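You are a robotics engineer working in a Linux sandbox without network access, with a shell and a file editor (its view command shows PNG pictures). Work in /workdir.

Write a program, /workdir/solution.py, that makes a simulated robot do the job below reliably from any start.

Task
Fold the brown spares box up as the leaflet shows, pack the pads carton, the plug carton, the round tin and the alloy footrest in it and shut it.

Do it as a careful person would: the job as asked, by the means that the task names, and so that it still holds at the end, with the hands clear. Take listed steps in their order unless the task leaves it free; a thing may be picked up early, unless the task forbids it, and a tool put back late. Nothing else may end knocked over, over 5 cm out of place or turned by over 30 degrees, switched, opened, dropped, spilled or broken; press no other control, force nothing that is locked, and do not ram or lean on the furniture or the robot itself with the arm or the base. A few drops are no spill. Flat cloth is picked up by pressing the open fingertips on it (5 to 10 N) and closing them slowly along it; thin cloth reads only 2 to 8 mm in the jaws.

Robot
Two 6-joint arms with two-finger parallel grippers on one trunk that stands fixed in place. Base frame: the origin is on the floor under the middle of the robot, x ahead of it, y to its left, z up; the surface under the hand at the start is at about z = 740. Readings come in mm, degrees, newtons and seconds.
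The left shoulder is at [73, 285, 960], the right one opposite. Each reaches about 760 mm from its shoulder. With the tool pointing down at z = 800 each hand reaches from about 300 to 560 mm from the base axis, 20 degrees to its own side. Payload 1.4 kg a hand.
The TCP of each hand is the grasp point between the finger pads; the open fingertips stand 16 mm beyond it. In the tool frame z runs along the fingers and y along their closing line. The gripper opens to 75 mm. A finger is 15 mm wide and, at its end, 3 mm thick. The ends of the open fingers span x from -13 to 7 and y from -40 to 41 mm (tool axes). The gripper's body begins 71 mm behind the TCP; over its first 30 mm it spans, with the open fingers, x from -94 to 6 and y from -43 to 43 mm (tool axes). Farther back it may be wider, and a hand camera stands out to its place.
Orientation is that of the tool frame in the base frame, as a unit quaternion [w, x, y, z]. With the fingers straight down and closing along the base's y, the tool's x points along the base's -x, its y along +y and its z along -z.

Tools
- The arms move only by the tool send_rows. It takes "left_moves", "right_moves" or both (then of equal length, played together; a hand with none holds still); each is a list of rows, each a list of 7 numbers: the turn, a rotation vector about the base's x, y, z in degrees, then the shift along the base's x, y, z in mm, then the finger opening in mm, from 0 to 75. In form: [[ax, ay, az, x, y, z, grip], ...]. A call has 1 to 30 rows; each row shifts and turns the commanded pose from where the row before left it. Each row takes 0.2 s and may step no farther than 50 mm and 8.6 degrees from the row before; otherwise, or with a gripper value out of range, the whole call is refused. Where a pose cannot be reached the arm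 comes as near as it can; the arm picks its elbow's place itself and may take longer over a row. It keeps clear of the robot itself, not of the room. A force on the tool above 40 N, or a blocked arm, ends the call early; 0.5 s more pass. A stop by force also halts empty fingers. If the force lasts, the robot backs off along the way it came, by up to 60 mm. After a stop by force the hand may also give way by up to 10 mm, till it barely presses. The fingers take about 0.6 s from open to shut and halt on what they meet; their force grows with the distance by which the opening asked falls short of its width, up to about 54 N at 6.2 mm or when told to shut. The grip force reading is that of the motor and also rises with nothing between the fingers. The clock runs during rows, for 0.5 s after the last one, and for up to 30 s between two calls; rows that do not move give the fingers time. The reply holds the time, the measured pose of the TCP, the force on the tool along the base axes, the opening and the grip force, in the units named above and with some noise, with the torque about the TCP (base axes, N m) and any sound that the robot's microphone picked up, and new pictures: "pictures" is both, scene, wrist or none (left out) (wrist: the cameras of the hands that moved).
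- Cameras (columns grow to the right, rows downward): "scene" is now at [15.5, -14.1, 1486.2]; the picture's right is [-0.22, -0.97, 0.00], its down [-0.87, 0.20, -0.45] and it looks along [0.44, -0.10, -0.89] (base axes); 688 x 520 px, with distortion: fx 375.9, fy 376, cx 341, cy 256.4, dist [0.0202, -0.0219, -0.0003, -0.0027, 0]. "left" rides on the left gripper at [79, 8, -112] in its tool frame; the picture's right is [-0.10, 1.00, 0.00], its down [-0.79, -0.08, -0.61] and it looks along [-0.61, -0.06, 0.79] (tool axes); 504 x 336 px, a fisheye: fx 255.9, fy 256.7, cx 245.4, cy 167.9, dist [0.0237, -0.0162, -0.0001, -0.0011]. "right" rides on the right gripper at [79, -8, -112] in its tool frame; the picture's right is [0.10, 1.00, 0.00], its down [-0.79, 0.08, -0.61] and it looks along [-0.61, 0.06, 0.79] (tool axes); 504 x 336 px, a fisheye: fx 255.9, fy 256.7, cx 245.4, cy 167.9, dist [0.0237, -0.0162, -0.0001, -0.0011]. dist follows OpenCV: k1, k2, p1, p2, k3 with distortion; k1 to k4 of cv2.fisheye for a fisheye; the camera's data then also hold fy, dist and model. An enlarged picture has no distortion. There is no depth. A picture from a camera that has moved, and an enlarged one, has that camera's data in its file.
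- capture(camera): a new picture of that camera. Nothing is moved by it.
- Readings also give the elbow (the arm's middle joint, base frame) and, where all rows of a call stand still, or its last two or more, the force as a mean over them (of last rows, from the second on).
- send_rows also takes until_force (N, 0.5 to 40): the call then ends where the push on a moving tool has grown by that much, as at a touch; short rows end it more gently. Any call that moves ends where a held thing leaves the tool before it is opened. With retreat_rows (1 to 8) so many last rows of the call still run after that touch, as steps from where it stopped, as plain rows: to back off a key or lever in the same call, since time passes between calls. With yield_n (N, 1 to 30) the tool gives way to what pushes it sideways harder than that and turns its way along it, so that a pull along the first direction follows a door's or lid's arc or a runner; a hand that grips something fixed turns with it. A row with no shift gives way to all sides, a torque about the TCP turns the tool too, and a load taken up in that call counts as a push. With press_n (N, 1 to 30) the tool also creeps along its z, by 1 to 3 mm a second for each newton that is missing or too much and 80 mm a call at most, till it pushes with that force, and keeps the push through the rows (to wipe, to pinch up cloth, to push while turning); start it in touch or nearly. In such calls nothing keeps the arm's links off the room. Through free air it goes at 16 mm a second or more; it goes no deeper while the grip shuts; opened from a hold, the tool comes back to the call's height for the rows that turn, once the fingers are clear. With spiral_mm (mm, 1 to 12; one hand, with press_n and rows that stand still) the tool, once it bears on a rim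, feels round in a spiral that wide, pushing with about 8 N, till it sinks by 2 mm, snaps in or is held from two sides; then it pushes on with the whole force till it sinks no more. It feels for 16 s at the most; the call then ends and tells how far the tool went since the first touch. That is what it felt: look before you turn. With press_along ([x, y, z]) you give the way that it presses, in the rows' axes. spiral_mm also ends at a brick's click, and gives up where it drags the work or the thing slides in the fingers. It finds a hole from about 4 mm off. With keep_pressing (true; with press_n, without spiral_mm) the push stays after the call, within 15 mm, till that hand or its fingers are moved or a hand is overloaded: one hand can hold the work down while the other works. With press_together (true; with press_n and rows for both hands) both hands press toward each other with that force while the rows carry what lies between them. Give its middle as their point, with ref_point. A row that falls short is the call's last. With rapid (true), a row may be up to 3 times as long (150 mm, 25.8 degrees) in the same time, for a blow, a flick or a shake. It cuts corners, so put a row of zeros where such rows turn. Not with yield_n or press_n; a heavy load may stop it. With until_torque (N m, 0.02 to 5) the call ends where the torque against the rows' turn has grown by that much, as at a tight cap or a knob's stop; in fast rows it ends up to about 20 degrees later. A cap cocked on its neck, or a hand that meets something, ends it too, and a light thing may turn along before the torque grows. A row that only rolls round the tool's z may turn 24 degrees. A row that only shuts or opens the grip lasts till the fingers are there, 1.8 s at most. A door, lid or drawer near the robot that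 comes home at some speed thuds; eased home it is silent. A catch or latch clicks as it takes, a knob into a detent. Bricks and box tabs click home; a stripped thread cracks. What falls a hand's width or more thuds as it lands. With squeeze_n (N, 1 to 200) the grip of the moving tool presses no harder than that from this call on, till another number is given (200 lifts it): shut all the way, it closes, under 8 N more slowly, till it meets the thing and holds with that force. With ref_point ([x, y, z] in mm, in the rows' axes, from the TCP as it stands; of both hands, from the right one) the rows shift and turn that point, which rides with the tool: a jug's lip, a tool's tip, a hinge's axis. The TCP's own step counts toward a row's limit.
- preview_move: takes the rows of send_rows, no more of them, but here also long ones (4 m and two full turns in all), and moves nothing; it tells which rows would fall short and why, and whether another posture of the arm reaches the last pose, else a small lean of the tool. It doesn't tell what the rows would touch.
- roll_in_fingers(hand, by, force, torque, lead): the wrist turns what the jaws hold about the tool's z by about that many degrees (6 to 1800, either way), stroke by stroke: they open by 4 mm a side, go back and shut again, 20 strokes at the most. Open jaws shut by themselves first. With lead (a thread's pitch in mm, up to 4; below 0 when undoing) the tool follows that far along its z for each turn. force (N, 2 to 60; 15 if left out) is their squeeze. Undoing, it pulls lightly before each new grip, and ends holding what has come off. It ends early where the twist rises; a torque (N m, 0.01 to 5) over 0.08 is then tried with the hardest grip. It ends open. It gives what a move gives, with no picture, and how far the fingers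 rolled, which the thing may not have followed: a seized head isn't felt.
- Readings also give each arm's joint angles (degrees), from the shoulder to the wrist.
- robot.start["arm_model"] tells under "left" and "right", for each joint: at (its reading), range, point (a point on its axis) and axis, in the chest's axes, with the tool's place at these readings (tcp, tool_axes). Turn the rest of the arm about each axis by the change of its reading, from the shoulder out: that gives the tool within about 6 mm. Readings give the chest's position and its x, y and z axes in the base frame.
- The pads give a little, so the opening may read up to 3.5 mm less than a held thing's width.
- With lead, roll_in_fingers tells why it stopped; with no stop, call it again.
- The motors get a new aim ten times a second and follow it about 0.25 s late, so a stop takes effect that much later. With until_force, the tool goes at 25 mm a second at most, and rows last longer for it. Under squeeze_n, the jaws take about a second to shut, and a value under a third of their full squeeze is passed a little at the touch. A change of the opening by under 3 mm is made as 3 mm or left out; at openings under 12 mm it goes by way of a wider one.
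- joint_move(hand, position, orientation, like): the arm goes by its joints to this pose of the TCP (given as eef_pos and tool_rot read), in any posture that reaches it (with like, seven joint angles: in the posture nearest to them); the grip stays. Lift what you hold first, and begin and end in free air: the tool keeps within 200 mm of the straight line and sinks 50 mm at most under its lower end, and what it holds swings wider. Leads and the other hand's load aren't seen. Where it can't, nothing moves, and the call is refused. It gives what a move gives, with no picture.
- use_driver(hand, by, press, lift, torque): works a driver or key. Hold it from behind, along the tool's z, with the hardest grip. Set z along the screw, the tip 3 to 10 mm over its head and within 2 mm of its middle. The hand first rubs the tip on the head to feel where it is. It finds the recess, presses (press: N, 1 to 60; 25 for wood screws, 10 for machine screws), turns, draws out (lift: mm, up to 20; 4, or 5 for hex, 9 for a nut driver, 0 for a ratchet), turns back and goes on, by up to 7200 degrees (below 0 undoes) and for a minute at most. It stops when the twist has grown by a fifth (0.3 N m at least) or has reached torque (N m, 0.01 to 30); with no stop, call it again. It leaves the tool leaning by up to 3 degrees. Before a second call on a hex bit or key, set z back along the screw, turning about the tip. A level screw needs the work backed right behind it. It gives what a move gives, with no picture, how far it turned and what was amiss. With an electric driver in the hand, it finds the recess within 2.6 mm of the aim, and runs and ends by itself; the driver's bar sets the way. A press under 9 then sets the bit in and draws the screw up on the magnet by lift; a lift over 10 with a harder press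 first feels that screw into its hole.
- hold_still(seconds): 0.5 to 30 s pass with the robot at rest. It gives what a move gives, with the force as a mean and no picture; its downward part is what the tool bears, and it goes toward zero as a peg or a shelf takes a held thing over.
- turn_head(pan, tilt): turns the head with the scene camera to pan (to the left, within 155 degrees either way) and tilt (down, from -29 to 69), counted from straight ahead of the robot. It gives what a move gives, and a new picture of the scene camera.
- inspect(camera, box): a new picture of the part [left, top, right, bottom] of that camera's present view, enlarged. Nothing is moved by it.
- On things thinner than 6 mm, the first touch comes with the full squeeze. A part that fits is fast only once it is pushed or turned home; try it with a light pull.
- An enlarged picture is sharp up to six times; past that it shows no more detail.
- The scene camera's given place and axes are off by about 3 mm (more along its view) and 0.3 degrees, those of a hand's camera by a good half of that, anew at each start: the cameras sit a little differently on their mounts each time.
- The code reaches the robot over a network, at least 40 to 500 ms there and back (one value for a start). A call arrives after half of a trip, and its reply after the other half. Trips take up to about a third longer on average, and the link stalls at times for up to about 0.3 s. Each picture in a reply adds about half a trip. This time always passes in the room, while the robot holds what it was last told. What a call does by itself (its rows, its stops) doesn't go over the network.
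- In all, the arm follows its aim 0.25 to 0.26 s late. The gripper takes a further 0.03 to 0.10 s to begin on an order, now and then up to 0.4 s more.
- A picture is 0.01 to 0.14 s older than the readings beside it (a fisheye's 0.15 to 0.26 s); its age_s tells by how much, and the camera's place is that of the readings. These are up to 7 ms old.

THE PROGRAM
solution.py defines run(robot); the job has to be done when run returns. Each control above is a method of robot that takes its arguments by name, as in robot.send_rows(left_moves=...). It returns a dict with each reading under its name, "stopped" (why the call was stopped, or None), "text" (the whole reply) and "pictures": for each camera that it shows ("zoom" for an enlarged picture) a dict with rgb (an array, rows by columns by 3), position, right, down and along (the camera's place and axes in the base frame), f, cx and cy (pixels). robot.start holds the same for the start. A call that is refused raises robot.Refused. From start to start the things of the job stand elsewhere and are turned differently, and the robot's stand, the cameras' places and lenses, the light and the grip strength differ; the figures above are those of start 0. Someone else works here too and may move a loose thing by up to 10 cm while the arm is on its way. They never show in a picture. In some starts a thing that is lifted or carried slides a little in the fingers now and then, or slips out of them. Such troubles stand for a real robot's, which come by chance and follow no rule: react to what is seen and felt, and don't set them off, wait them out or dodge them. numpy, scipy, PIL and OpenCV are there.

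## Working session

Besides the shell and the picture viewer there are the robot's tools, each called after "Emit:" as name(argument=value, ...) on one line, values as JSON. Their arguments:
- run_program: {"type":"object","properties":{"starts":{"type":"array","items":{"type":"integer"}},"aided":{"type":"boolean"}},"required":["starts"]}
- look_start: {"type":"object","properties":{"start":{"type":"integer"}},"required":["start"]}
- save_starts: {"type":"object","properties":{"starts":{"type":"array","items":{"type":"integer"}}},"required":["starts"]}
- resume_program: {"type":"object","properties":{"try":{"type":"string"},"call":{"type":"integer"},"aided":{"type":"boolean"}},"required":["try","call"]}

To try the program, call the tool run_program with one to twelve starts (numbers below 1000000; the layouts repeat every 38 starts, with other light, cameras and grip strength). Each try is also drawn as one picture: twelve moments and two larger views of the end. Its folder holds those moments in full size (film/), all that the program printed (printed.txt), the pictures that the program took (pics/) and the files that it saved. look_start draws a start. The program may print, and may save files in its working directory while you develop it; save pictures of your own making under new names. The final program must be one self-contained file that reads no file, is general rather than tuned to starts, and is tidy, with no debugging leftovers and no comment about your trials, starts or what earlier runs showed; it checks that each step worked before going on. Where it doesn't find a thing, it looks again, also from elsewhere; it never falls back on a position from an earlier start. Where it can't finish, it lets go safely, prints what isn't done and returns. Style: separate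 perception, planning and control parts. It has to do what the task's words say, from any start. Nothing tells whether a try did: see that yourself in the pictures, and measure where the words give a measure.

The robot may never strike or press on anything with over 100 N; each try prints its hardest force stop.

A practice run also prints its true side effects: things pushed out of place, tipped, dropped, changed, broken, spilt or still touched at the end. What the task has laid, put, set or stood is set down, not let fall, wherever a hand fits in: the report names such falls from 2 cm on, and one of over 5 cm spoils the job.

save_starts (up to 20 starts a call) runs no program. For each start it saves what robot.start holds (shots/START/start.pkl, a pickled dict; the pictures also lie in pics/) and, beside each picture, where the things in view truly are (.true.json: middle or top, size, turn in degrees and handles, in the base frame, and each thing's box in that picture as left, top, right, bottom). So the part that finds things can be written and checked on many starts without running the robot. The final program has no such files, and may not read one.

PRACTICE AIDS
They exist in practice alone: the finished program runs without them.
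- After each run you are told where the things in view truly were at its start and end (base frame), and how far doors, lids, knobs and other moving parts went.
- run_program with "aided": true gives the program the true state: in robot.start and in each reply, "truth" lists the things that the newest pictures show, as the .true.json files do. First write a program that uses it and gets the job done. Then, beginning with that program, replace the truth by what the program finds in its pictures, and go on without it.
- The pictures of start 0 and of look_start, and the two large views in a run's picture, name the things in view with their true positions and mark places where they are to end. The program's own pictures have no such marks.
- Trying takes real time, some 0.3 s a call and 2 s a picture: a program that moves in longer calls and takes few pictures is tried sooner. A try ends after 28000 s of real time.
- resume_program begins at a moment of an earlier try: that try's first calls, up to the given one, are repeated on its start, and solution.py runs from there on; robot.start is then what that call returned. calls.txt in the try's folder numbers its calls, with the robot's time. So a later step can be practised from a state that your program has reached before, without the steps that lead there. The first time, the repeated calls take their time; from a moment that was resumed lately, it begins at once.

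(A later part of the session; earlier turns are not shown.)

Emit:
run_program(starts=[0,1,3,9,11,12,18,24,28,30,33,34], aided=true)

```text
start 0: the program ran to its end; ended at 27 s after 23 calls; force stops 0; side effects: none; picture: runs/054_start0/film.png
truly, at the start (base frame, mm): brown spares box middle [319.0, 23.0, 741.0], turned 41.0 degrees; pads carton middle [398.0, -225.0, 750.0], turned 61.0 degrees; brown spares box inside top [318.0, 25.0, 743.0], turned 41.0 degrees; plug carton middle [610.0, -132.0, 750.0], turned 32.0 degrees; round tin middle [360.0, -388.0, 750.0], turned -67.0 degrees; alloy footrest middle [300.0, -242.0, 750.0], turned -61.0 degrees; brown spares box left side middle [229.0, -53.0, 741.0], turned to 0.0 degrees (shut 90.0, open 0.0); brown spares box back wall middle [245.0, 109.0, 741.0], turned to -0.0 degrees (shut 90.0, open 0.0); brown spares box left back ear middle [156.0, 32.0, 741.0], turned to 0.0 degrees (shut 90.0, open 0.0); brown spares box front wall middle [392.0, -63.0, 741.0], turned to -0.0 degrees (shut 90.0, open 0.0); brown spares box right side middle [409.0, 100.0, 741.0], turned to -0.0 degrees (shut 90.0, open 0.0); brown spares box left front ear middle [302.0, -139.0, 741.0], turned to -0.0 degrees (shut 90.0, open 0.0); brown spares box wall top middle [412.0, -86.0, 741.0], turned to -0.0 degrees (shut 90.0, open 0.0); brown spares box right back ear middle [335.0, 186.0, 741.0], turned to 0.0 degrees (shut 90.0, open 0.0); brown spares box lid middle [175.0, 192.0, 741.0], turned to -0.0 degrees (shut 90.0, open 0.0); brown spares box inner wall middle [431.0, -108.0, 741.0], turned to -0.0 degrees (shut 90.0, open 0.0)
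truly, at the end (base frame, mm): brown spares box middle [319.0, 23.0, 741.0], turned 41.0 degrees; pads carton middle [398.0, -225.0, 750.0], turned 61.0 degrees; brown spares box inside top [318.0, 25.0, 743.0], turned 41.0 degrees; plug carton middle [610.0, -132.0, 750.0], turned 32.0 degrees; round tin middle [360.0, -388.0, 750.0], turned -67.0 degrees; alloy footrest middle [300.0, -242.0, 750.0], turned -61.0 degrees; brown spares box left front ear middle [302.0, -139.0, 741.0], turned to -0.0 degrees (shut 90.0, open 0.0); brown spares box inner wall middle [431.0, -108.0, 741.0], turned to -0.0 degrees (shut 90.0, open 0.0); brown spares box wall top middle [412.0, -86.0, 741.0], turned to -0.0 degrees (shut 90.0, open 0.0); brown spares box left side middle [229.0, -53.0, 741.0], turned to 0.0 degrees (shut 90.0, open 0.0); brown spares box front wall middle [392.0, -63.0, 741.0], turned to -0.0 degrees (shut 90.0, open 0.0); brown spares box left back ear middle [156.0, 32.0, 741.0], turned to 0.0 degrees (shut 90.0, open 0.0); brown spares box right front ear middle [482.0, 14.0, 741.0], turned to -0.0 degrees (shut 90.0, open 0.0); brown spares box back wall middle [245.0, 109.0, 741.0], turned to -0.0 degrees (shut 90.0, open 0.0); brown spares box right lid wing middle [255.0, 264.0, 741.0], turned to 0.0 degrees (shut 90.0, open 0.0); brown spares box right side middle [409.0, 100.0, 741.0], turned to -0.0 degrees (shut 90.0, open 0.0)
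truly, parts that move: brown spares box left side turns from 90 (shut) to 0 (open) degrees: 0 at the start, 0 to 0 on the way, 0 at the end; brown spares box back wall turns from 90 (shut) to 0 (open) degrees: -0 at the start, -0 to -0 on the way, -0 at the end; brown spares box left back ear turns from 90 (shut) to 0 (open) degrees: 0 at the start, 0 to 0 on the way, 0 at the end; brown spares box front wall turns from 90 (shut) to 0 (open) degrees: -0 at the start, -0 to -0 on the way, -0 at the end; brown spares box right side turns from 90 (shut) to 0 (open) degrees: -0 at the start, -0 to -0 on the way, -0 at the end; brown spares box left front ear turns from 90 (shut) to 0 (open) degrees: -0 at the start, -0 to -0 on the way, -0 at the end; brown spares box wall top turns from 90 (shut) to 0 (open) degrees: -0 at the start, -0 to -0 on the way, -0 at the end; brown spares box right back ear turns from 90 (shut) to 0 (open) degrees: 0 at the start, 0 to 0 on the way, 0 at the end

start 1: the program ran to its end; ended at 33 s after 25 calls; force stops 0; side effects: none; picture: runs/054_start1/film.png
truly, at the start (base frame, mm): brown spares box middle [373.0, 203.0, 741.0], turned -22.0 degrees; pads carton middle [283.0, -154.0, 750.0], turned -109.0 degrees; brown spares box inside top [373.0, 205.0, 743.0], turned -22.0 degrees; plug carton middle [363.0, -99.0, 750.0], turned 102.0 degrees; round tin middle [488.0, -113.0, 750.0], turned -23.0 degrees; alloy footrest middle [423.0, -63.0, 750.0], turned -99.0 degrees; brown spares box front wall middle [330.0, 98.0, 741.0], turned to -0.0 degrees (shut 90.0, open 0.0); brown spares box left front ear middle [221.0, 143.0, 741.0], turned to -0.0 degrees (shut 90.0, open 0.0); brown spares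 box wall top middle [319.0, 71.0, 741.0], turned to -0.0 degrees (shut 90.0, open 0.0); brown spares box left side middle [263.0, 248.0, 741.0], turned to 0.0 degrees (shut 90.0, open 0.0); brown spares box inner wall middle [308.0, 43.0, 741.0], turned to -0.0 degrees (shut 90.0, open 0.0); brown spares box right front ear middle [440.0, 55.0, 741.0], turned to -0.0 degrees (shut 90.0, open 0.0); brown spares box right side middle [482.0, 159.0, 741.0], turned to 0.0 degrees (shut 90.0, open 0.0); brown spares box back wall middle [415.0, 308.0, 741.0], turned to -0.0 degrees (shut 90.0, open 0.0); brown spares box left back ear middle [305.0, 352.0, 741.0], turned to 0.0 degrees (shut 90.0, open 0.0); brown spares box right back ear middle [524.0, 264.0, 741.0], turned to 0.0 degrees (shut 90.0, open 0.0)
truly, at the end (base frame, mm): brown spares box middle [373.0, 203.0, 741.0], turned -22.0 degrees; pads carton middle [283.0, -154.0, 750.0], turned -109.0 degrees; brown spares box inside top [373.0, 205.0, 743.0], turned -22.0 degrees; plug carton middle [363.0, -99.0, 750.0], turned 102.0 degrees; round tin middle [488.0, -113.0, 750.0], turned -23.0 degrees; alloy footrest middle [423.0, -63.0, 750.0], turned -99.0 degrees; brown spares box right front ear middle [440.0, 55.0, 741.0], turned to -0.0 degrees (shut 90.0, open 0.0); brown spares box inner wall middle [308.0, 43.0, 741.0], turned to -0.0 degrees (shut 90.0, open 0.0); brown spares box wall top middle [319.0, 71.0, 741.0], turned to -0.0 degrees (shut 90.0, open 0.0); brown spares box front wall middle [330.0, 98.0, 741.0], turned to -0.0 degrees (shut 90.0, open 0.0); brown spares box right side middle [482.0, 159.0, 741.0], turned to 0.0 degrees (shut 90.0, open 0.0); brown spares box left lid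 wing middle [357.0, 452.0, 741.0], turned to 0.0 degrees (shut 90.0, open 0.0); brown spares box left front ear middle [221.0, 143.0, 741.0], turned to -0.0 degrees (shut 90.0, open 0.0); brown spares box left back ear middle [305.0, 352.0, 741.0], turned to 0.0 degrees (shut 90.0, open 0.0); brown spares box lid middle [456.0, 409.0, 741.0], turned to 0.0 degrees (shut 90.0, open 0.0); brown spares box right back ear middle [524.0, 264.0, 741.0], turned to 0.0 degrees (shut 90.0, open 0.0)
truly, parts that move: brown spares box front wall turns from 90 (shut) to 0 (open) degrees: -0 at the start, -0 to -0 on the way, -0 at the end; brown spares box left front ear turns from 90 (shut) to 0 (open) degrees: -0 at the start, -0 to -0 on the way, -0 at the end; brown spares box wall top turns from 90 (shut) to 0 (open) degrees: -0 at the start, -0 to -0 on the way, -0 at the end; brown spares box left side turns from 90 (shut) to 0 (open) degrees: 0 at the start, 0 to 0 on the way, 0 at the end; brown spares box inner wall turns from 90 (shut) to 0 (open) degrees: -0 at the start, -0 to -0 on the way, -0 at the end; brown spares box right front ear turns from 90 (shut) to 0 (open) degrees: -0 at the start, -0 to -0 on the way, -0 at the end; brown spares box right side turns from 90 (shut) to 0 (open) degrees: 0 at the start, 0 to 0 on the way, 0 at the end; brown spares box back wall turns from 90 (shut) to 0 (open) degrees: -0 at the start, -0 to -0 on the way, -0 at the end

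start 3: the program ran to its end; ended at 35 s after 23 calls; force stops 0; side effects: none; picture: runs/054_start3/film.png
truly, at the start (base frame, mm): brown spares box middle [324.0, 182.0, 741.0], turned 18.0 degrees; pads carton middle [223.0, -91.0, 750.0], turned -31.0 degrees; brown spares box inside top [323.0, 184.0, 743.0], turned 18.0 degrees; plug carton middle [388.0, -351.0, 750.0], turned 80.0 degrees; round tin middle [346.0, -237.0, 750.0], turned -93.0 degrees; alloy footrest middle [509.0, -5.0, 750.0], turned -169.0 degrees; brown spares box front wall middle [358.0, 74.0, 741.0], turned to -0.0 degrees (shut 90.0, open 0.0); brown spares box wall top middle [367.0, 46.0, 741.0], turned to -0.0 degrees (shut 90.0, open 0.0); brown spares box inner wall middle [376.0, 18.0, 741.0], turned to -0.0 degrees (shut 90.0, open 0.0); brown spares box left front ear middle [245.0, 39.0, 741.0], turned to -0.0 degrees (shut 90.0, open 0.0); brown spares box left side middle [211.0, 146.0, 741.0], turned to 0.0 degrees (shut 90.0, open 0.0); brown spares box right front ear middle [470.0, 111.0, 741.0], turned to -0.0 degrees (shut 90.0, open 0.0); brown spares box right side middle [436.0, 218.0, 741.0], turned to 0.0 degrees (shut 90.0, open 0.0); brown spares box back wall middle [289.0, 290.0, 741.0], turned to -0.0 degrees (shut 90.0, open 0.0); brown spares box left back ear middle [177.0, 253.0, 741.0], turned to 0.0 degrees (shut 90.0, open 0.0); brown spares box right back ear middle [402.0, 325.0, 741.0], turned to 0.0 degrees (shut 90.0, open 0.0)
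truly, at the end (base frame, mm): brown spares box middle [324.0, 182.0, 741.0], turned 18.0 degrees; pads carton middle [223.0, -91.0, 750.0], turned -31.0 degrees; brown spares box inside top [323.0, 184.0, 743.0], turned 18.0 degrees; plug carton middle [388.0, -351.0, 750.0], turned 80.0 degrees; round tin middle [346.0, -237.0, 750.0], turned -93.0 degrees; alloy footrest middle [509.0, -5.0, 750.0], turned -169.0 degrees; brown spares box right front ear middle [470.0, 111.0, 741.0], turned to -0.0 degrees (shut 90.0, open 0.0); brown spares box inner wall middle [376.0, 18.0, 741.0], turned to -0.0 degrees (shut 90.0, open 0.0); brown spares box wall top middle [367.0, 46.0, 741.0], turned to -0.0 degrees (shut 90.0, open 0.0); brown spares box front wall middle [358.0, 74.0, 741.0], turned to -0.0 degrees (shut 90.0, open 0.0); brown spares box right side middle [436.0, 218.0, 741.0], turned to 0.0 degrees (shut 90.0, open 0.0); brown spares box lid flap middle [225.0, 491.0, 741.0], turned to 0.0 degrees (shut 90.0, open 0.0); leaflet middle [739.0, 132.0, 873.0], turned -106.0 degrees; brown spares box left front ear middle [245.0, 39.0, 741.0], turned to -0.0 degrees (shut 90.0, open 0.0); brown spares box lid middle [256.0, 393.0, 741.0], turned to -0.0 degrees (shut 90.0, open 0.0); brown spares box right lid wing middle [358.0, 429.0, 741.0], turned to 0.0 degrees (shut 90.0, open 0.0)
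truly, parts that move: brown spares box front wall turns from 90 (shut) to 0 (open) degrees: -0 at the start, -0 to -0 on the way, -0 at the end; brown spares box wall top turns from 90 (shut) to 0 (open) degrees: -0 at the start, -0 to -0 on the way, -0 at the end; brown spares box inner wall turns from 90 (shut) to 0 (open) degrees: -0 at the start, -0 to -0 on the way, -0 at the end; brown spares box left front ear turns from 90 (shut) to 0 (open) degrees: -0 at the start, -0 to -0 on the way, -0 at the end; brown spares box left side turns from 90 (shut) to 0 (open) degrees: 0 at the start, 0 to 0 on the way, 0 at the end; brown spares box right front ear turns from 90 (shut) to 0 (open) degrees: -0 at the start, -0 to -0 on the way, -0 at the end; brown spares box right side turns from 90 (shut) to 0 (open) degrees: 0 at the start, 0 to 0 on the way, 0 at the end; brown spares box back wall turns from 90 (shut) to 0 (open) degrees: -0 at the start, -0 to -0 on the way, -0 at the end

start 9: the program ran to its end; ended at 28 s after 21 calls; force stops 0; side effects: none; picture: runs/054_start9/film.png
truly, at the start (base frame, mm): brown spares box middle [323.0, 225.0, 741.0], turned 34.0 degrees; pads carton middle [515.0, -135.0, 750.0], turned 49.0 degrees; brown spares box inside top [322.0, 226.0, 743.0], turned 34.0 degrees; plug carton middle [357.0, -74.0, 750.0], turned -63.0 degrees; round tin middle [190.0, -83.0, 750.0], turned 75.0 degrees; alloy footrest middle [267.0, -331.0, 750.0], turned 43.0 degrees; brown spares box left front ear middle [289.0, 65.0, 741.0], turned to -0.0 degrees (shut 90.0, open 0.0); brown spares box front wall middle [387.0, 131.0, 741.0], turned to -0.0 degrees (shut 90.0, open 0.0); brown spares box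 wall top middle [404.0, 107.0, 741.0], turned to -0.0 degrees (shut 90.0, open 0.0); brown spares box left side middle [225.0, 158.0, 741.0], turned to 0.0 degrees (shut 90.0, open 0.0); brown spares box inner wall middle [420.0, 83.0, 741.0], turned to -0.0 degrees (shut 90.0, open 0.0); brown spares box right front ear middle [484.0, 199.0, 741.0], turned to -0.0 degrees (shut 90.0, open 0.0); brown spares box left back ear middle [162.0, 251.0, 741.0], turned to 0.0 degrees (shut 90.0, open 0.0); brown spares box right side middle [420.0, 292.0, 741.0], turned to -0.0 degrees (shut 90.0, open 0.0); brown spares box back wall middle [259.0, 318.0, 741.0], turned to -0.0 degrees (shut 90.0, open 0.0); brown spares box right back ear middle [357.0, 384.0, 741.0], turned to 0.0 degrees (shut 90.0, open 0.0)
truly, at the end (base frame, mm): brown spares box middle [323.0, 225.0, 741.0], turned 34.0 degrees; pads carton middle [515.0, -135.0, 750.0], turned 49.0 degrees; brown spares box inside top [322.0, 226.0, 743.0], turned 34.0 degrees; plug carton middle [357.0, -74.0, 750.0], turned -63.0 degrees; round tin middle [190.0, -83.0, 750.0], turned 75.0 degrees; alloy footrest middle [267.0, -331.0, 750.0], turned 43.0 degrees; brown spares box right lid wing middle [285.0, 471.0, 741.0], turned to 0.0 degrees (shut 90.0, open 0.0); brown spares box lid flap middle [140.0, 493.0, 741.0], turned to 0.0 degrees (shut 90.0, open 0.0); brown spares box lid middle [198.0, 408.0, 741.0], turned to -0.0 degrees (shut 90.0, open 0.0); brown spares box right back ear middle [357.0, 384.0, 741.0], turned to 0.0 degrees (shut 90.0, open 0.0); brown spares box back wall middle [259.0, 318.0, 741.0], turned to -0.0 degrees (shut 90.0, open 0.0); brown spares box left lid wing middle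 [107.0, 350.0, 741.0], turned to 0.0 degrees (shut 90.0, open 0.0); brown spares box right side middle [420.0, 292.0, 741.0], turned to -0.0 degrees (shut 90.0, open 0.0); brown spares box left back ear middle [162.0, 251.0, 741.0], turned to 0.0 degrees (shut 90.0, open 0.0); brown spares box left front ear middle [289.0, 65.0, 741.0], turned to -0.0 degrees (shut 90.0, open 0.0); brown spares box left side middle [225.0, 158.0, 741.0], turned to 0.0 degrees (shut 90.0, open 0.0)
truly, parts that move: brown spares box left front ear turns from 90 (shut) to 0 (open) degrees: -0 at the start, -0 to -0 on the way, -0 at the end; brown spares box front wall turns from 90 (shut) to 0 (open) degrees: -0 at the start, -0 to -0 on the way, -0 at the end; brown spares box wall top turns from 90 (shut) to 0 (open) degrees: -0 at the start, -0 to -0 on the way, -0 at the end; brown spares box left side turns from 90 (shut) to 0 (open) degrees: 0 at the start, 0 to 0 on the way, 0 at the end; brown spares box inner wall turns from 90 (shut) to 0 (open) degrees: -0 at the start, -0 to -0 on the way, -0 at the end; brown spares box right front ear turns from 90 (shut) to 0 (open) degrees: -0 at the start, -0 to -0 on the way, -0 at the end; brown spares box left back ear turns from 90 (shut) to 0 (open) degrees: 0 at the start, 0 to 0 on the way, 0 at the end; brown spares box right side turns from 90 (shut) to 0 (open) degrees: -0 at the start, -0 to -0 on the way, -0 at the end

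start 11: the program ran to its end; ended at 32 s after 25 calls; force stops 0; side effects: none; picture: runs/054_start11/film.png
truly, at the start (base frame, mm): brown spares box middle [463.0, 238.0, 741.0], turned 21.0 degrees; pads carton middle [438.0, -195.0, 750.0], turned 180.0 degrees; brown spares box inside top [463.0, 240.0, 743.0], turned 21.0 degrees; plug carton middle [588.0, -53.0, 750.0], turned -23.0 degrees; round tin middle [432.0, -44.0, 750.0], turned -45.0 degrees; alloy footrest middle [694.0, -62.0, 750.0], turned 122.0 degrees; brown spares box left side middle [353.0, 195.0, 741.0], turned to 0.0 degrees (shut 90.0, open 0.0); brown spares box left front ear middle [394.0, 91.0, 741.0], turned to -0.0 degrees (shut 90.0, open 0.0); brown spares box left back ear middle [312.0, 300.0, 741.0], turned to 0.0 degrees (shut 90.0, open 0.0); brown spares box front wall middle [504.0, 132.0, 741.0], turned to -0.0 degrees (shut 90.0, open 0.0); brown spares box wall top middle [515.0, 105.0, 741.0], turned to -0.0 degrees (shut 90.0, open 0.0); brown spares box back wall middle [422.0, 344.0, 741.0], turned to -0.0 degrees (shut 90.0, open 0.0); brown spares box inner wall middle [526.0, 77.0, 741.0], turned to -0.0 degrees (shut 90.0, open 0.0); brown spares box left lid wing middle [282.0, 409.0, 741.0], turned to 0.0 degrees (shut 90.0, open 0.0); brown spares box right side middle [573.0, 281.0, 741.0], turned to -0.0 degrees (shut 90.0, open 0.0); brown spares box lid middle [383.0, 444.0, 741.0], turned to -0.0 degrees (shut 90.0, open 0.0)
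truly, at the end (base frame, mm): brown spares box middle [463.0, 238.0, 741.0], turned 21.0 degrees; pads carton middle [438.0, -195.0, 750.0], turned 180.0 degrees; brown spares box inside top [463.0, 240.0, 743.0], turned 21.0 degrees; plug carton middle [588.0, -53.0, 750.0], turned -23.0 degrees; round tin middle [432.0, -44.0, 750.0], turned -45.0 degrees; alloy footrest middle [694.0, -62.0, 750.0], turned 122.0 degrees; brown spares box inner wall middle [526.0, 77.0, 741.0], turned to -0.0 degrees (shut 90.0, open 0.0); brown spares box wall top middle [515.0, 105.0, 741.0], turned to -0.0 degrees (shut 90.0, open 0.0); brown spares box right front ear middle [614.0, 176.0, 741.0], turned to -0.0 degrees (shut 90.0, open 0.0); brown spares box lid flap middle [346.0, 541.0, 741.0], turned to 0.0 degrees (shut 90.0, open 0.0); brown spares box front wall middle [504.0, 132.0, 741.0], turned to -0.0 degrees (shut 90.0, open 0.0); brown spares box left lid wing middle [282.0, 409.0, 741.0], turned to 0.0 degrees (shut 90.0, open 0.0); brown spares box lid middle [383.0, 444.0, 741.0], turned to -0.0 degrees (shut 90.0, open 0.0); brown spares box left front ear middle [394.0, 91.0, 741.0], turned to -0.0 degrees (shut 90.0, open 0.0); brown spares box left back ear middle [312.0, 300.0, 741.0], turned to 0.0 degrees (shut 90.0, open 0.0); leaflet middle [911.0, 214.0, 873.0], turned -110.0 degrees
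truly, parts that move: brown spares box left side turns from 90 (shut) to 0 (open) degrees: 0 at the start, 0 to 0 on the way, 0 at the end; brown spares box left front ear turns from 90 (shut) to 0 (open) degrees: -0 at the start, -0 to -0 on the way, -0 at the end; brown spares box left back ear turns from 90 (shut) to 0 (open) degrees: 0 at the start, 0 to 0 on the way, 0 at the end; brown spares box front wall turns from 90 (shut) to 0 (open) degrees: -0 at the start, -0 to -0 on the way, -0 at the end; brown spares box wall top turns from 90 (shut) to 0 (open) degrees: -0 at the start, -0 to -0 on the way, -0 at the end; brown spares box back wall turns from 90 (shut) to 0 (open) degrees: -0 at the start, -0 to -0 on the way, -0 at the end; brown spares box inner wall turns from 90 (shut) to 0 (open) degrees: -0 at the start, -0 to -0 on the way, -0 at the end; brown spares box left lid wing turns from 90 (shut) to 0 (open) degrees: 0 at the start, 0 to 0 on the way, 0 at the end

start 12: the program ran to its end; ended at 32 s after 23 calls; force stops 0; side effects: none; picture: runs/054_start12/film.png
truly, at the start (base frame, mm): brown spares box middle [294.0, 140.0, 741.0], turned 7.0 degrees; pads carton middle [371.0, -294.0, 750.0], turned -49.0 degrees; brown spares box inside top [294.0, 142.0, 743.0], turned 7.0 degrees; plug carton middle [308.0, -140.0, 750.0], turned 78.0 degrees; round tin middle [384.0, -160.0, 750.0], turned -23.0 degrees; alloy footrest middle [477.0, -71.0, 750.0], turned 111.0 degrees; brown spares box front wall middle [309.0, 27.0, 741.0], turned to -0.0 degrees (shut 90.0, open 0.0); brown spares box right side middle [411.0, 155.0, 741.0], turned to 0.0 degrees (shut 90.0, open 0.0); brown spares box back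 wall middle [280.0, 252.0, 741.0], turned to -0.0 degrees (shut 90.0, open 0.0); brown spares box wall top middle [312.0, -2.0, 741.0], turned to -0.0 degrees (shut 90.0, open 0.0); brown spares box left side middle [177.0, 125.0, 741.0], turned to 0.0 degrees (shut 90.0, open 0.0); brown spares box inner wall middle [316.0, -31.0, 741.0], turned to -0.0 degrees (shut 90.0, open 0.0); brown spares box right front ear middle [425.0, 43.0, 741.0], turned to -0.0 degrees (shut 90.0, open 0.0); brown spares box right back ear middle [397.0, 266.0, 741.0], turned to 0.0 degrees (shut 90.0, open 0.0); brown spares box left front ear middle [191.0, 13.0, 741.0], turned to -0.0 degrees (shut 90.0, open 0.0); brown spares box left back ear middle [163.0, 236.0, 741.0], turned to 0.0 degrees (shut 90.0, open 0.0)
truly, at the end (base frame, mm): brown spares box middle [294.0, 140.0, 741.0], turned 7.0 degrees; pads carton middle [371.0, -294.0, 750.0], turned -49.0 degrees; brown spares box inside top [294.0, 142.0, 743.0], turned 7.0 degrees; plug carton middle [308.0, -140.0, 750.0], turned 78.0 degrees; round tin middle [384.0, -160.0, 750.0], turned -23.0 degrees; alloy footrest middle [477.0, -71.0, 750.0], turned 111.0 degrees; brown spares box right front ear middle [425.0, 43.0, 741.0], turned to -0.0 degrees (shut 90.0, open 0.0); brown spares box inner wall middle [316.0, -31.0, 741.0], turned to -0.0 degrees (shut 90.0, open 0.0); brown spares box wall top middle [312.0, -2.0, 741.0], turned to -0.0 degrees (shut 90.0, open 0.0); brown spares box front wall middle [309.0, 27.0, 741.0], turned to -0.0 degrees (shut 90.0, open 0.0); brown spares box right side middle [411.0, 155.0, 741.0], turned to 0.0 degrees (shut 90.0, open 0.0); brown spares box lid flap middle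 [253.0, 462.0, 741.0], turned to 0.0 degrees (shut 90.0, open 0.0); brown spares box lid middle [266.0, 359.0, 741.0], turned to 0.0 degrees (shut 90.0, open 0.0); brown spares box left front ear middle [191.0, 13.0, 741.0], turned to -0.0 degrees (shut 90.0, open 0.0); brown spares box right lid wing middle [372.0, 376.0, 741.0], turned to 0.0 degrees (shut 90.0, open 0.0); brown spares box left lid wing middle [159.0, 349.0, 741.0], turned to 0.0 degrees (shut 90.0, open 0.0)
truly, parts that move: brown spares box front wall turns from 90 (shut) to 0 (open) degrees: -0 at the start, -0 to -0 on the way, -0 at the end; brown spares box right side turns from 90 (shut) to 0 (open) degrees: 0 at the start, 0 to 0 on the way, 0 at the end; brown spares box back wall turns from 90 (shut) to 0 (open) degrees: -0 at the start, -0 to -0 on the way, -0 at the end; brown spares box wall top turns from 90 (shut) to 0 (open) degrees: -0 at the start, -0 to -0 on the way, -0 at the end; brown spares box left side turns from 90 (shut) to 0 (open) degrees: 0 at the start, 0 to 0 on the way, 0 at the end; brown spares box inner wall turns from 90 (shut) to 0 (open) degrees: -0 at the start, -0 to -0 on the way, -0 at the end; brown spares box right front ear turns from 90 (shut) to 0 (open) degrees: -0 at the start, -0 to -0 on the way, -0 at the end; brown spares box right back ear turns from 90 (shut) to 0 (open) degrees: 0 at the start, 0 to 0 on the way, 0 at the end

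start 18: the program ran to its end; ended at 30 s after 23 calls; force stops 0; side effects: none; picture: runs/054_start18/film.png
truly, at the start (base frame, mm): brown spares box middle [476.0, 362.0, 741.0], turned -23.0 degrees; pads carton middle [342.0, 64.0, 750.0], turned -126.0 degrees; brown spares box inside top [476.0, 364.0, 743.0], turned -23.0 degrees; plug carton middle [466.0, 32.0, 750.0], turned 133.0 degrees; round tin middle [312.0, -128.0, 750.0], turned 110.0 degrees; alloy footrest middle [500.0, -83.0, 750.0], turned -22.0 degrees; brown spares box left front ear middle [323.0, 305.0, 741.0], turned to -0.0 degrees (shut 90.0, open 0.0); brown spares box front wall middle [431.0, 258.0, 741.0], turned to -0.0 degrees (shut 90.0, open 0.0); brown spares box left side middle [367.0, 409.0, 741.0], turned to 0.0 degrees (shut 90.0, open 0.0); brown spares box wall top middle [419.0, 231.0, 741.0], turned to -0.0 degrees (shut 90.0, open 0.0); brown spares box inner wall middle [407.0, 204.0, 741.0], turned to -0.0 degrees (shut 90.0, open 0.0); brown spares box left back ear middle [412.0, 512.0, 741.0], turned to 0.0 degrees (shut 90.0, open 0.0); brown spares box right front ear middle [540.0, 212.0, 741.0], turned to -0.0 degrees (shut 90.0, open 0.0); brown spares box back wall middle [520.0, 466.0, 741.0], turned to -0.0 degrees (shut 90.0, open 0.0); brown spares box right side middle [584.0, 315.0, 741.0], turned to 0.0 degrees (shut 90.0, open 0.0); brown spares box right back ear middle [629.0, 419.0, 741.0], turned to 0.0 degrees (shut 90.0, open 0.0)
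truly, at the end (base frame, mm): brown spares box middle [476.0, 362.0, 741.0], turned -23.0 degrees; pads carton middle [342.0, 64.0, 750.0], turned -126.0 degrees; brown spares box inside top [476.0, 364.0, 743.0], turned -23.0 degrees; plug carton middle [466.0, 32.0, 750.0], turned 133.0 degrees; round tin middle [312.0, -128.0, 750.0], turned 110.0 degrees; alloy footrest middle [500.0, -83.0, 750.0], turned -22.0 degrees; brown spares box left back ear middle [412.0, 512.0, 741.0], turned to 0.0 degrees (shut 90.0, open 0.0); brown spares box left side middle [367.0, 409.0, 741.0], turned to 0.0 degrees (shut 90.0, open 0.0); brown spares box right front ear middle [540.0, 212.0, 741.0], turned to -0.0 degrees (shut 90.0, open 0.0); brown spares box inner wall middle [407.0, 204.0, 741.0], turned to -0.0 degrees (shut 90.0, open 0.0); brown spares box wall top middle [419.0, 231.0, 741.0], turned to -0.0 degrees (shut 90.0, open 0.0); brown spares box left lid wing middle [466.0, 611.0, 741.0], turned to 0.0 degrees (shut 90.0, open 0.0); brown spares box left front ear middle [323.0, 305.0, 741.0], turned to -0.0 degrees (shut 90.0, open 0.0); brown spares box front wall middle [431.0, 258.0, 741.0], turned to -0.0 degrees (shut 90.0, open 0.0); brown spares box back wall middle [520.0, 466.0, 741.0], turned to -0.0 degrees (shut 90.0, open 0.0); brown spares box lid middle [563.0, 565.0, 741.0], turned to 0.0 degrees (shut 90.0, open 0.0)
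truly, parts that move: brown spares box left front ear turns from 90 (shut) to 0 (open) degrees: -0 at the start, -0 to -0 on the way, -0 at the end; brown spares box front wall turns from 90 (shut) to 0 (open) degrees: -0 at the start, -0 to -0 on the way, -0 at the end; brown spares box left side turns from 90 (shut) to 0 (open) degrees: 0 at the start, 0 to 0 on the way, 0 at the end; brown spares box wall top turns from 90 (shut) to 0 (open) degrees: -0 at the start, -0 to -0 on the way, -0 at the end; brown spares box inner wall turns from 90 (shut) to 0 (open) degrees: -0 at the start, -0 to -0 on the way, -0 at the end; brown spares box left back ear turns from 90 (shut) to 0 (open) degrees: 0 at the start, 0 to 0 on the way, 0 at the end; brown spares box right front ear turns from 90 (shut) to 0 (open) degrees: -0 at the start, -0 to -0 on the way, -0 at the end; brown spares box back wall turns from 90 (shut) to 0 (open) degrees: -0 at the start, -0 to -0 on the way, -0 at the end

start 24: the program ran to its end; ended at 30 s after 21 calls; force stops 0; side effects: none; picture: runs/054_start24/film.png
truly, at the start (base frame, mm): brown spares box middle [375.0, 233.0, 741.0], turned 8.0 degrees; pads carton middle [489.0, -15.0, 750.0], turned -113.0 degrees; brown spares box inside top [375.0, 234.0, 743.0], turned 8.0 degrees; plug carton middle [653.0, 35.0, 750.0], turned -157.0 degrees; round tin middle [514.0, -170.0, 750.0], turned 168.0 degrees; alloy footrest middle [355.0, -126.0, 750.0], turned 119.0 degrees; brown spares box left front ear middle [273.0, 106.0, 741.0], turned to -0.0 degrees (shut 90.0, open 0.0); brown spares box left side middle [258.0, 217.0, 741.0], turned to -0.0 degrees (shut 90.0, open 0.0); brown spares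 box front wall middle [390.0, 120.0, 741.0], turned to -0.0 degrees (shut 90.0, open 0.0); brown spares box wall top middle [394.0, 91.0, 741.0], turned to -0.0 degrees (shut 90.0, open 0.0); brown spares box inner wall middle [398.0, 62.0, 741.0], turned to -0.0 degrees (shut 90.0, open 0.0); brown spares box left back ear middle [243.0, 329.0, 741.0], turned to 0.0 degrees (shut 90.0, open 0.0); brown spares box right front ear middle [507.0, 137.0, 741.0], turned to -0.0 degrees (shut 90.0, open 0.0); brown spares box back wall middle [360.0, 345.0, 741.0], turned to -0.0 degrees (shut 90.0, open 0.0); brown spares box right side middle [492.0, 248.0, 741.0], turned to 0.0 degrees (shut 90.0, open 0.0); brown spares box right back ear middle [477.0, 360.0, 741.0], turned to 0.0 degrees (shut 90.0, open 0.0)
truly, at the end (base frame, mm): brown spares box middle [375.0, 233.0, 741.0], turned 8.0 degrees; pads carton middle [489.0, -15.0, 750.0], turned -113.0 degrees; brown spares box inside top [375.0, 234.0, 743.0], turned 8.0 degrees; plug carton middle [653.0, 35.0, 750.0], turned -157.0 degrees; round tin middle [514.0, -170.0, 750.0], turned 168.0 degrees; alloy footrest middle [355.0, -126.0, 750.0], turned 119.0 degrees; brown spares box inner wall middle [398.0, 62.0, 741.0], turned to -0.0 degrees (shut 90.0, open 0.0); brown spares box wall top middle [394.0, 91.0, 741.0], turned to -0.0 degrees (shut 90.0, open 0.0); brown spares box left front ear middle [273.0, 106.0, 741.0], turned to -0.0 degrees (shut 90.0, open 0.0); brown spares box front wall middle [390.0, 120.0, 741.0], turned to -0.0 degrees (shut 90.0, open 0.0); brown spares box lid flap middle [332.0, 555.0, 741.0], turned to 0.0 degrees (shut 90.0, open 0.0); brown spares box left lid wing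 middle [239.0, 441.0, 741.0], turned to 0.0 degrees (shut 90.0, open 0.0); brown spares box lid middle [346.0, 452.0, 741.0], turned to 0.0 degrees (shut 90.0, open 0.0); brown spares box right front ear middle [507.0, 137.0, 741.0], turned to -0.0 degrees (shut 90.0, open 0.0); brown spares box left back ear middle [243.0, 329.0, 741.0], turned to 0.0 degrees (shut 90.0, open 0.0); brown spares box right lid wing middle [452.0, 470.0, 741.0], turned to 0.0 degrees (shut 90.0, open 0.0)
truly, parts that move: brown spares box left front ear turns from 90 (shut) to 0 (open) degrees: -0 at the start, -0 to -0 on the way, -0 at the end; brown spares box left side turns from 90 (shut) to 0 (open) degrees: -0 at the start, -0 to -0 on the way, -0 at the end; brown spares box front wall turns from 90 (shut) to 0 (open) degrees: -0 at the start, -0 to -0 on the way, -0 at the end; brown spares box wall top turns from 90 (shut) to 0 (open) degrees: -0 at the start, -0 to -0 on the way, -0 at the end; brown spares box inner wall turns from 90 (shut) to 0 (open) degrees: -0 at the start, -0 to -0 on the way, -0 at the end; brown spares box left back ear turns from 90 (shut) to 0 (open) degrees: 0 at the start, 0 to 0 on the way, 0 at the end; brown spares box right front ear turns from 90 (shut) to 0 (open) degrees: -0 at the start, -0 to -0 on the way, -0 at the end; brown spares box back wall turns from 90 (shut) to 0 (open) degrees: -0 at the start, -0 to -0 on the way, -0 at the end

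start 28: the program ran to its end; ended at 24 s after 19 calls; force stops 0; side effects: none; picture: runs/054_start28/film.png
truly, at the start (base frame, mm): brown spares box middle [264.0, 195.0, 741.0], turned -35.0 degrees; pads carton middle [368.0, -101.0, 750.0], turned -39.0 degrees; brown spares box inside top [265.0, 197.0, 743.0], turned -35.0 degrees; plug carton middle [370.0, -209.0, 750.0], turned -57.0 degrees; round tin middle [284.0, -224.0, 750.0], turned 143.0 degrees; alloy footrest middle [498.0, -225.0, 750.0], turned 60.0 degrees; brown spares box right front ear middle [297.0, 36.0, 741.0], turned to -0.0 degrees (shut 90.0, open 0.0); brown spares box front wall middle [199.0, 102.0, 741.0], turned to -0.0 degrees (shut 90.0, open 0.0); brown spares box wall top middle [182.0, 78.0, 741.0], turned to -0.0 degrees (shut 90.0, open 0.0); brown spares box inner wall middle [165.0, 53.0, 741.0], turned to -0.0 degrees (shut 90.0, open 0.0); brown spares box right side middle [361.0, 128.0, 741.0], turned to 0.0 degrees (shut 90.0, open 0.0); brown spares box left side middle [167.0, 263.0, 741.0], turned to 0.0 degrees (shut 90.0, open 0.0); brown spares box right back ear middle [425.0, 220.0, 741.0], turned to 0.0 degrees (shut 90.0, open 0.0); brown spares box back wall middle [328.0, 288.0, 741.0], turned to -0.0 degrees (shut 90.0, open 0.0); brown spares box left back ear middle [231.0, 355.0, 741.0], turned to 0.0 degrees (shut 90.0, open 0.0); leaflet middle [624.0, 150.0, 873.0], turned -93.0 degrees
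truly, at the end (base frame, mm): brown spares box middle [264.0, 195.0, 741.0], turned -35.0 degrees; pads carton middle [368.0, -101.0, 750.0], turned -39.0 degrees; brown spares box inside top [265.0, 197.0, 743.0], turned -35.0 degrees; plug carton middle [370.0, -209.0, 750.0], turned -57.0 degrees; round tin middle [284.0, -224.0, 750.0], turned 143.0 degrees; alloy footrest middle [498.0, -225.0, 750.0], turned 60.0 degrees; brown spares box left lid wing middle [303.0, 441.0, 741.0], turned to 0.0 degrees (shut 90.0, open 0.0); brown spares box left back ear middle [231.0, 355.0, 741.0], turned to 0.0 degrees (shut 90.0, open 0.0); brown spares box lid middle [390.0, 377.0, 741.0], turned to 0.0 degrees (shut 90.0, open 0.0); brown spares box lid flap middle [449.0, 462.0, 741.0], turned to 0.0 degrees (shut 90.0, open 0.0); brown spares box right front ear middle [297.0, 36.0, 741.0], turned to -0.0 degrees (shut 90.0, open 0.0); gaffer tape roll middle [790.0, -400.0, 764.0], turned -90.0 degrees; brown spares box back wall middle [328.0, 288.0, 741.0], turned to -0.0 degrees (shut 90.0, open 0.0); brown spares box left side middle [167.0, 263.0, 741.0], turned to 0.0 degrees (shut 90.0, open 0.0); brown spares box right side middle [361.0, 128.0, 741.0], turned to 0.0 degrees (shut 90.0, open 0.0); leaflet middle [624.0, 150.0, 873.0], turned -93.0 degrees
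truly, parts that move: brown spares box right front ear turns from 90 (shut) to 0 (open) degrees: -0 at the start, -0 to -0 on the way, -0 at the end; brown spares box front wall turns from 90 (shut) to 0 (open) degrees: -0 at the start, -0 to -0 on the way, -0 at the end; brown spares box wall top turns from 90 (shut) to 0 (open) degrees: -0 at the start, -0 to -0 on the way, -0 at the end; brown spares box inner wall turns from 90 (shut) to 0 (open) degrees: -0 at the start, -0 to -0 on the way, -0 at the end; brown spares box right side turns from 90 (shut) to 0 (open) degrees: 0 at the start, 0 to 0 on the way, 0 at the end; brown spares box left side turns from 90 (shut) to 0 (open) degrees: 0 at the start, 0 to 0 on the way, 0 at the end; brown spares box right back ear turns from 90 (shut) to 0 (open) degrees: 0 at the start, 0 to 0 on the way, 0 at the end; brown spares box back wall turns from 90 (shut) to 0 (open) degrees: -0 at the start, -0 to -0 on the way, -0 at the end

start 30: the program ran to its end; ended at 35 s after 25 calls; force stops 0; side effects: none; picture: runs/054_start30/film.png
truly, at the start (base frame, mm): brown spares box middle [495.0, 243.0, 741.0], turned 13.0 degrees; pads carton middle [367.0, -264.0, 750.0], turned -161.0 degrees; brown spares box inside top [495.0, 245.0, 743.0], turned 13.0 degrees; plug carton middle [490.0, -50.0, 750.0], turned -165.0 degrees; round tin middle [212.0, -34.0, 750.0], turned 155.0 degrees; alloy footrest middle [390.0, -15.0, 750.0], turned 122.0 degrees; brown spares box left side middle [380.0, 217.0, 741.0], turned to 0.0 degrees (shut 90.0, open 0.0); brown spares box left front ear middle [406.0, 107.0, 741.0], turned to -0.0 degrees (shut 90.0, open 0.0); brown spares box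 left back ear middle [355.0, 326.0, 741.0], turned to 0.0 degrees (shut 90.0, open 0.0); brown spares box front wall middle [521.0, 133.0, 741.0], turned to -0.0 degrees (shut 90.0, open 0.0); brown spares box back wall middle [470.0, 353.0, 741.0], turned to -0.0 degrees (shut 90.0, open 0.0); brown spares box wall top middle [527.0, 104.0, 741.0], turned to -0.0 degrees (shut 90.0, open 0.0); brown spares box inner wall middle [534.0, 75.0, 741.0], turned to -0.0 degrees (shut 90.0, open 0.0); brown spares box left lid wing middle [340.0, 438.0, 741.0], turned to 0.0 degrees (shut 90.0, open 0.0); brown spares box lid middle [446.0, 459.0, 741.0], turned to 0.0 degrees (shut 90.0, open 0.0); brown spares box right side middle [610.0, 270.0, 741.0], turned to 0.0 degrees (shut 90.0, open 0.0)
truly, at the end (base frame, mm): brown spares box middle [495.0, 243.0, 741.0], turned 13.0 degrees; pads carton middle [367.0, -264.0, 750.0], turned -161.0 degrees; brown spares box inside top [495.0, 245.0, 743.0], turned 13.0 degrees; plug carton middle [490.0, -50.0, 750.0], turned -165.0 degrees; round tin middle [212.0, -34.0, 750.0], turned 155.0 degrees; alloy footrest middle [390.0, -15.0, 750.0], turned 122.0 degrees; brown spares box left front ear middle [406.0, 107.0, 741.0], turned to -0.0 degrees (shut 90.0, open 0.0); brown spares box inner wall middle [534.0, 75.0, 741.0], turned to -0.0 degrees (shut 90.0, open 0.0); brown spares box wall top middle [527.0, 104.0, 741.0], turned to -0.0 degrees (shut 90.0, open 0.0); brown spares box front wall middle [521.0, 133.0, 741.0], turned to -0.0 degrees (shut 90.0, open 0.0); brown spares box left side middle [380.0, 217.0, 741.0], turned to 0.0 degrees (shut 90.0, open 0.0); brown spares box left lid wing middle [340.0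, 438.0, 741.0], turned to 0.0 degrees (shut 90.0, open 0.0); brown spares box lid flap middle [422.0, 559.0, 741.0], turned to 0.0 degrees (shut 90.0, open 0.0); brown spares box right front ear middle [636.0, 160.0, 741.0], turned to -0.0 degrees (shut 90.0, open 0.0); brown spares box lid middle [446.0, 459.0, 741.0], turned to 0.0 degrees (shut 90.0, open 0.0); brown spares box left back ear middle [355.0, 326.0, 741.0], turned to 0.0 degrees (shut 90.0, open 0.0)
truly, parts that move: brown spares box left side turns from 90 (shut) to 0 (open) degrees: 0 at the start, 0 to 0 on the way, 0 at the end; brown spares box left front ear turns from 90 (shut) to 0 (open) degrees: -0 at the start, -0 to -0 on the way, -0 at the end; brown spares box left back ear turns from 90 (shut) to 0 (open) degrees: 0 at the start, 0 to 0 on the way, 0 at the end; brown spares box front wall turns from 90 (shut) to 0 (open) degrees: -0 at the start, -0 to -0 on the way, -0 at the end; brown spares box back wall turns from 90 (shut) to 0 (open) degrees: -0 at the start, -0 to -0 on the way, -0 at the end; brown spares box wall top turns from 90 (shut) to 0 (open) degrees: -0 at the start, -0 to -0 on the way, -0 at the end; brown spares box inner wall turns from 90 (shut) to 0 (open) degrees: -0 at the start, -0 to -0 on the way, -0 at the end; brown spares box left lid wing turns from 90 (shut) to 0 (open) degrees: 0 at the start, 0 to 0 on the way, 0 at the end

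start 33: the program ran to its end; ended at 40 s after 25 calls; force stops 0; side effects: none; picture: runs/054_start33/film.png
truly, at the start (base frame, mm): brown spares box middle [506.0, 111.0, 741.0], turned 12.0 degrees; pads carton middle [592.0, -162.0, 750.0], turned -14.0 degrees; brown spares box inside top [505.0, 113.0, 743.0], turned 12.0 degrees; plug carton middle [516.0, -243.0, 750.0], turned -22.0 degrees; round tin middle [399.0, -136.0, 750.0], turned -126.0 degrees; alloy footrest middle [670.0, -284.0, 750.0], turned -36.0 degrees; brown spares box left side middle [390.0, 86.0, 741.0], turned to 0.0 degrees (shut 90.0, open 0.0); brown spares box left back ear middle [366.0, 196.0, 741.0], turned to 0.0 degrees (shut 90.0, open 0.0); brown spares box left front ear middle [414.0, -24.0, 741.0], turned to -0.0 degrees (shut 90.0, open 0.0); brown spares box left lid wing middle [353.0, 307.0, 741.0], turned to 0.0 degrees (shut 90.0, open 0.0); brown spares box back wall middle [481.0, 222.0, 741.0], turned to -0.0 degrees (shut 90.0, open 0.0); brown spares box front wall middle [530.0, 0.0, 741.0], turned to -0.0 degrees (shut 90.0, open 0.0); brown spares box lid middle [458.0, 327.0, 741.0], turned to 0.0 degrees (shut 90.0, open 0.0); brown spares box wall top middle [536.0, -29.0, 741.0], turned to -0.0 degrees (shut 90.0, open 0.0); brown spares box inner wall middle [542.0, -58.0, 741.0], turned to -0.0 degrees (shut 90.0, open 0.0); brown spares box right side middle [621.0, 136.0, 741.0], turned to 0.0 degrees (shut 90.0, open 0.0)
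truly, at the end (base frame, mm): brown spares box middle [506.0, 111.0, 741.0], turned 12.0 degrees; pads carton middle [592.0, -162.0, 750.0], turned -14.0 degrees; brown spares box inside top [505.0, 113.0, 743.0], turned 12.0 degrees; plug carton middle [516.0, -243.0, 750.0], turned -22.0 degrees; round tin middle [399.0, -136.0, 750.0], turned -126.0 degrees; alloy footrest middle [670.0, -284.0, 750.0], turned -36.0 degrees; brown spares box inner wall middle [542.0, -58.0, 741.0], turned to -0.0 degrees (shut 90.0, open 0.0); gaffer tape roll middle [940.0, -350.0, 764.0], turned -90.0 degrees; brown spares box wall top middle [536.0, -29.0, 741.0], turned to -0.0 degrees (shut 90.0, open 0.0); brown spares box lid flap middle [436.0, 428.0, 741.0], turned to 0.0 degrees (shut 90.0, open 0.0); brown spares box right front ear middle [645.0, 26.0, 741.0], turned to -0.0 degrees (shut 90.0, open 0.0); brown spares box front wall middle [530.0, 0.0, 741.0], turned to -0.0 degrees (shut 90.0, open 0.0); brown spares box left lid wing middle [353.0, 307.0, 741.0], turned to 0.0 degrees (shut 90.0, open 0.0); brown spares box left front ear middle [414.0, -24.0, 741.0], turned to -0.0 degrees (shut 90.0, open 0.0); brown spares box lid middle [458.0, 327.0, 741.0], turned to 0.0 degrees (shut 90.0, open 0.0); leaflet middle [812.0, 97.0, 873.0], turned -84.0 degrees
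truly, parts that move: brown spares box left side turns from 90 (shut) to 0 (open) degrees: 0 at the start, 0 to 0 on the way, 0 at the end; brown spares box left back ear turns from 90 (shut) to 0 (open) degrees: 0 at the start, 0 to 0 on the way, 0 at the end; brown spares box left front ear turns from 90 (shut) to 0 (open) degrees: -0 at the start, -0 to -0 on the way, -0 at the end; brown spares box left lid wing turns from 90 (shut) to 0 (open) degrees: 0 at the start, 0 to 0 on the way, 0 at the end; brown spares box back wall turns from 90 (shut) to 0 (open) degrees: -0 at the start, -0 to -0 on the way, -0 at the end; brown spares box front wall turns from 90 (shut) to 0 (open) degrees: -0 at the start, -0 to -0 on the way, -0 at the end; brown spares box lid turns from 90 (shut) to 0 (open) degrees: 0 at the start, 0 to 0 on the way, 0 at the end; brown spares box wall top turns from 90 (shut) to 0 (open) degrees: -0 at the start, -0 to -0 on the way, -0 at the end

start 34: the program ran to its end; ended at 31 s after 25 calls; force stops 0; side effects: none; picture: runs/054_start34/film.png
truly, at the start (base frame, mm): brown spares box middle [379.0, 114.0, 741.0], turned -33.0 degrees; pads carton middle [371.0, -254.0, 750.0], turned 156.0 degrees; brown spares box inside top [380.0, 115.0, 743.0], turned -33.0 degrees; plug carton middle [495.0, -155.0, 750.0], turned -21.0 degrees; round tin middle [498.0, -344.0, 750.0], turned -47.0 degrees; alloy footrest middle [317.0, -137.0, 750.0], turned -165.0 degrees; brown spares box front wall middle [317.0, 20.0, 741.0], turned to -0.0 degrees (shut 90.0, open 0.0); brown spares box wall top middle [300.0, -5.0, 741.0], turned to -0.0 degrees (shut 90.0, open 0.0); brown spares box left front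 ear middle [219.0, 85.0, 741.0], turned to -0.0 degrees (shut 90.0, open 0.0); brown spares box left side middle [281.0, 179.0, 741.0], turned to 0.0 degrees (shut 90.0, open 0.0); brown spares box inner wall middle [284.0, -30.0, 741.0], turned to -0.0 degrees (shut 90.0, open 0.0); brown spares box right front ear middle [415.0, -45.0, 741.0], turned to -0.0 degrees (shut 90.0, open 0.0); brown spares box right side middle [478.0, 49.0, 741.0], turned to 0.0 degrees (shut 90.0, open 0.0); brown spares box back wall middle [442.0, 209.0, 741.0], turned to -0.0 degrees (shut 90.0, open 0.0); brown spares box left back ear middle [343.0, 273.0, 741.0], turned to 0.0 degrees (shut 90.0, open 0.0); brown spares box right back ear middle [540.0, 143.0, 741.0], turned to 0.0 degrees (shut 90.0, open 0.0)
truly, at the end (base frame, mm): brown spares box middle [379.0, 114.0, 741.0], turned -33.0 degrees; pads carton middle [371.0, -254.0, 750.0], turned 156.0 degrees; brown spares box inside top [380.0, 115.0, 743.0], turned -33.0 degrees; plug carton middle [495.0, -155.0, 750.0], turned -21.0 degrees; round tin middle [498.0, -344.0, 750.0], turned -47.0 degrees; alloy footrest middle [317.0, -137.0, 750.0], turned -165.0 degrees; brown spares box inner wall middle [284.0, -30.0, 741.0], turned to -0.0 degrees (shut 90.0, open 0.0); brown spares box wall top middle [300.0, -5.0, 741.0], turned to -0.0 degrees (shut 90.0, open 0.0); brown spares box right front ear middle [415.0, -45.0, 741.0], turned to -0.0 degrees (shut 90.0, open 0.0); brown spares box front wall middle [317.0, 20.0, 741.0], turned to -0.0 degrees (shut 90.0, open 0.0); brown spares box left front ear middle [219.0, 85.0, 741.0], turned to -0.0 degrees (shut 90.0, open 0.0); brown spares box right side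 middle [478.0, 49.0, 741.0], turned to 0.0 degrees (shut 90.0, open 0.0); brown spares box left side middle [281.0, 179.0, 741.0], turned to 0.0 degrees (shut 90.0, open 0.0); brown spares box left lid wing middle [413.0, 361.0, 741.0], turned to 0.0 degrees (shut 90.0, open 0.0); brown spares box right back ear middle [540.0, 143.0, 741.0], turned to 0.0 degrees (shut 90.0, open 0.0); brown spares box left back ear middle [343.0, 273.0, 741.0], turned to 0.0 degrees (shut 90.0, open 0.0)
truly, parts that move: brown spares box front wall turns from 90 (shut) to 0 (open) degrees: -0 at the start, -0 to -0 on the way, -0 at the end; brown spares box wall top turns from 90 (shut) to 0 (open) degrees: -0 at the start, -0 to -0 on the way, -0 at the end; brown spares box left front ear turns from 90 (shut) to 0 (open) degrees: -0 at the start, -0 to -0 on the way, -0 at the end; brown spares box left side turns from 90 (shut) to 0 (open) degrees: 0 at the start, 0 to 0 on the way, 0 at the end; brown spares box inner wall turns from 90 (shut) to 0 (open) degrees: -0 at the start, -0 to -0 on the way, -0 at the end; brown spares box right front ear turns from 90 (shut) to 0 (open) degrees: -0 at the start, -0 to -0 on the way, -0 at the end; brown spares box right side turns from 90 (shut) to 0 (open) degrees: 0 at the start, 0 to 0 on the way, 0 at the end; brown spares box back wall turns from 90 (shut) to 0 (open) degrees: -0 at the start, -0 to -0 on the way, -0 at the end
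```

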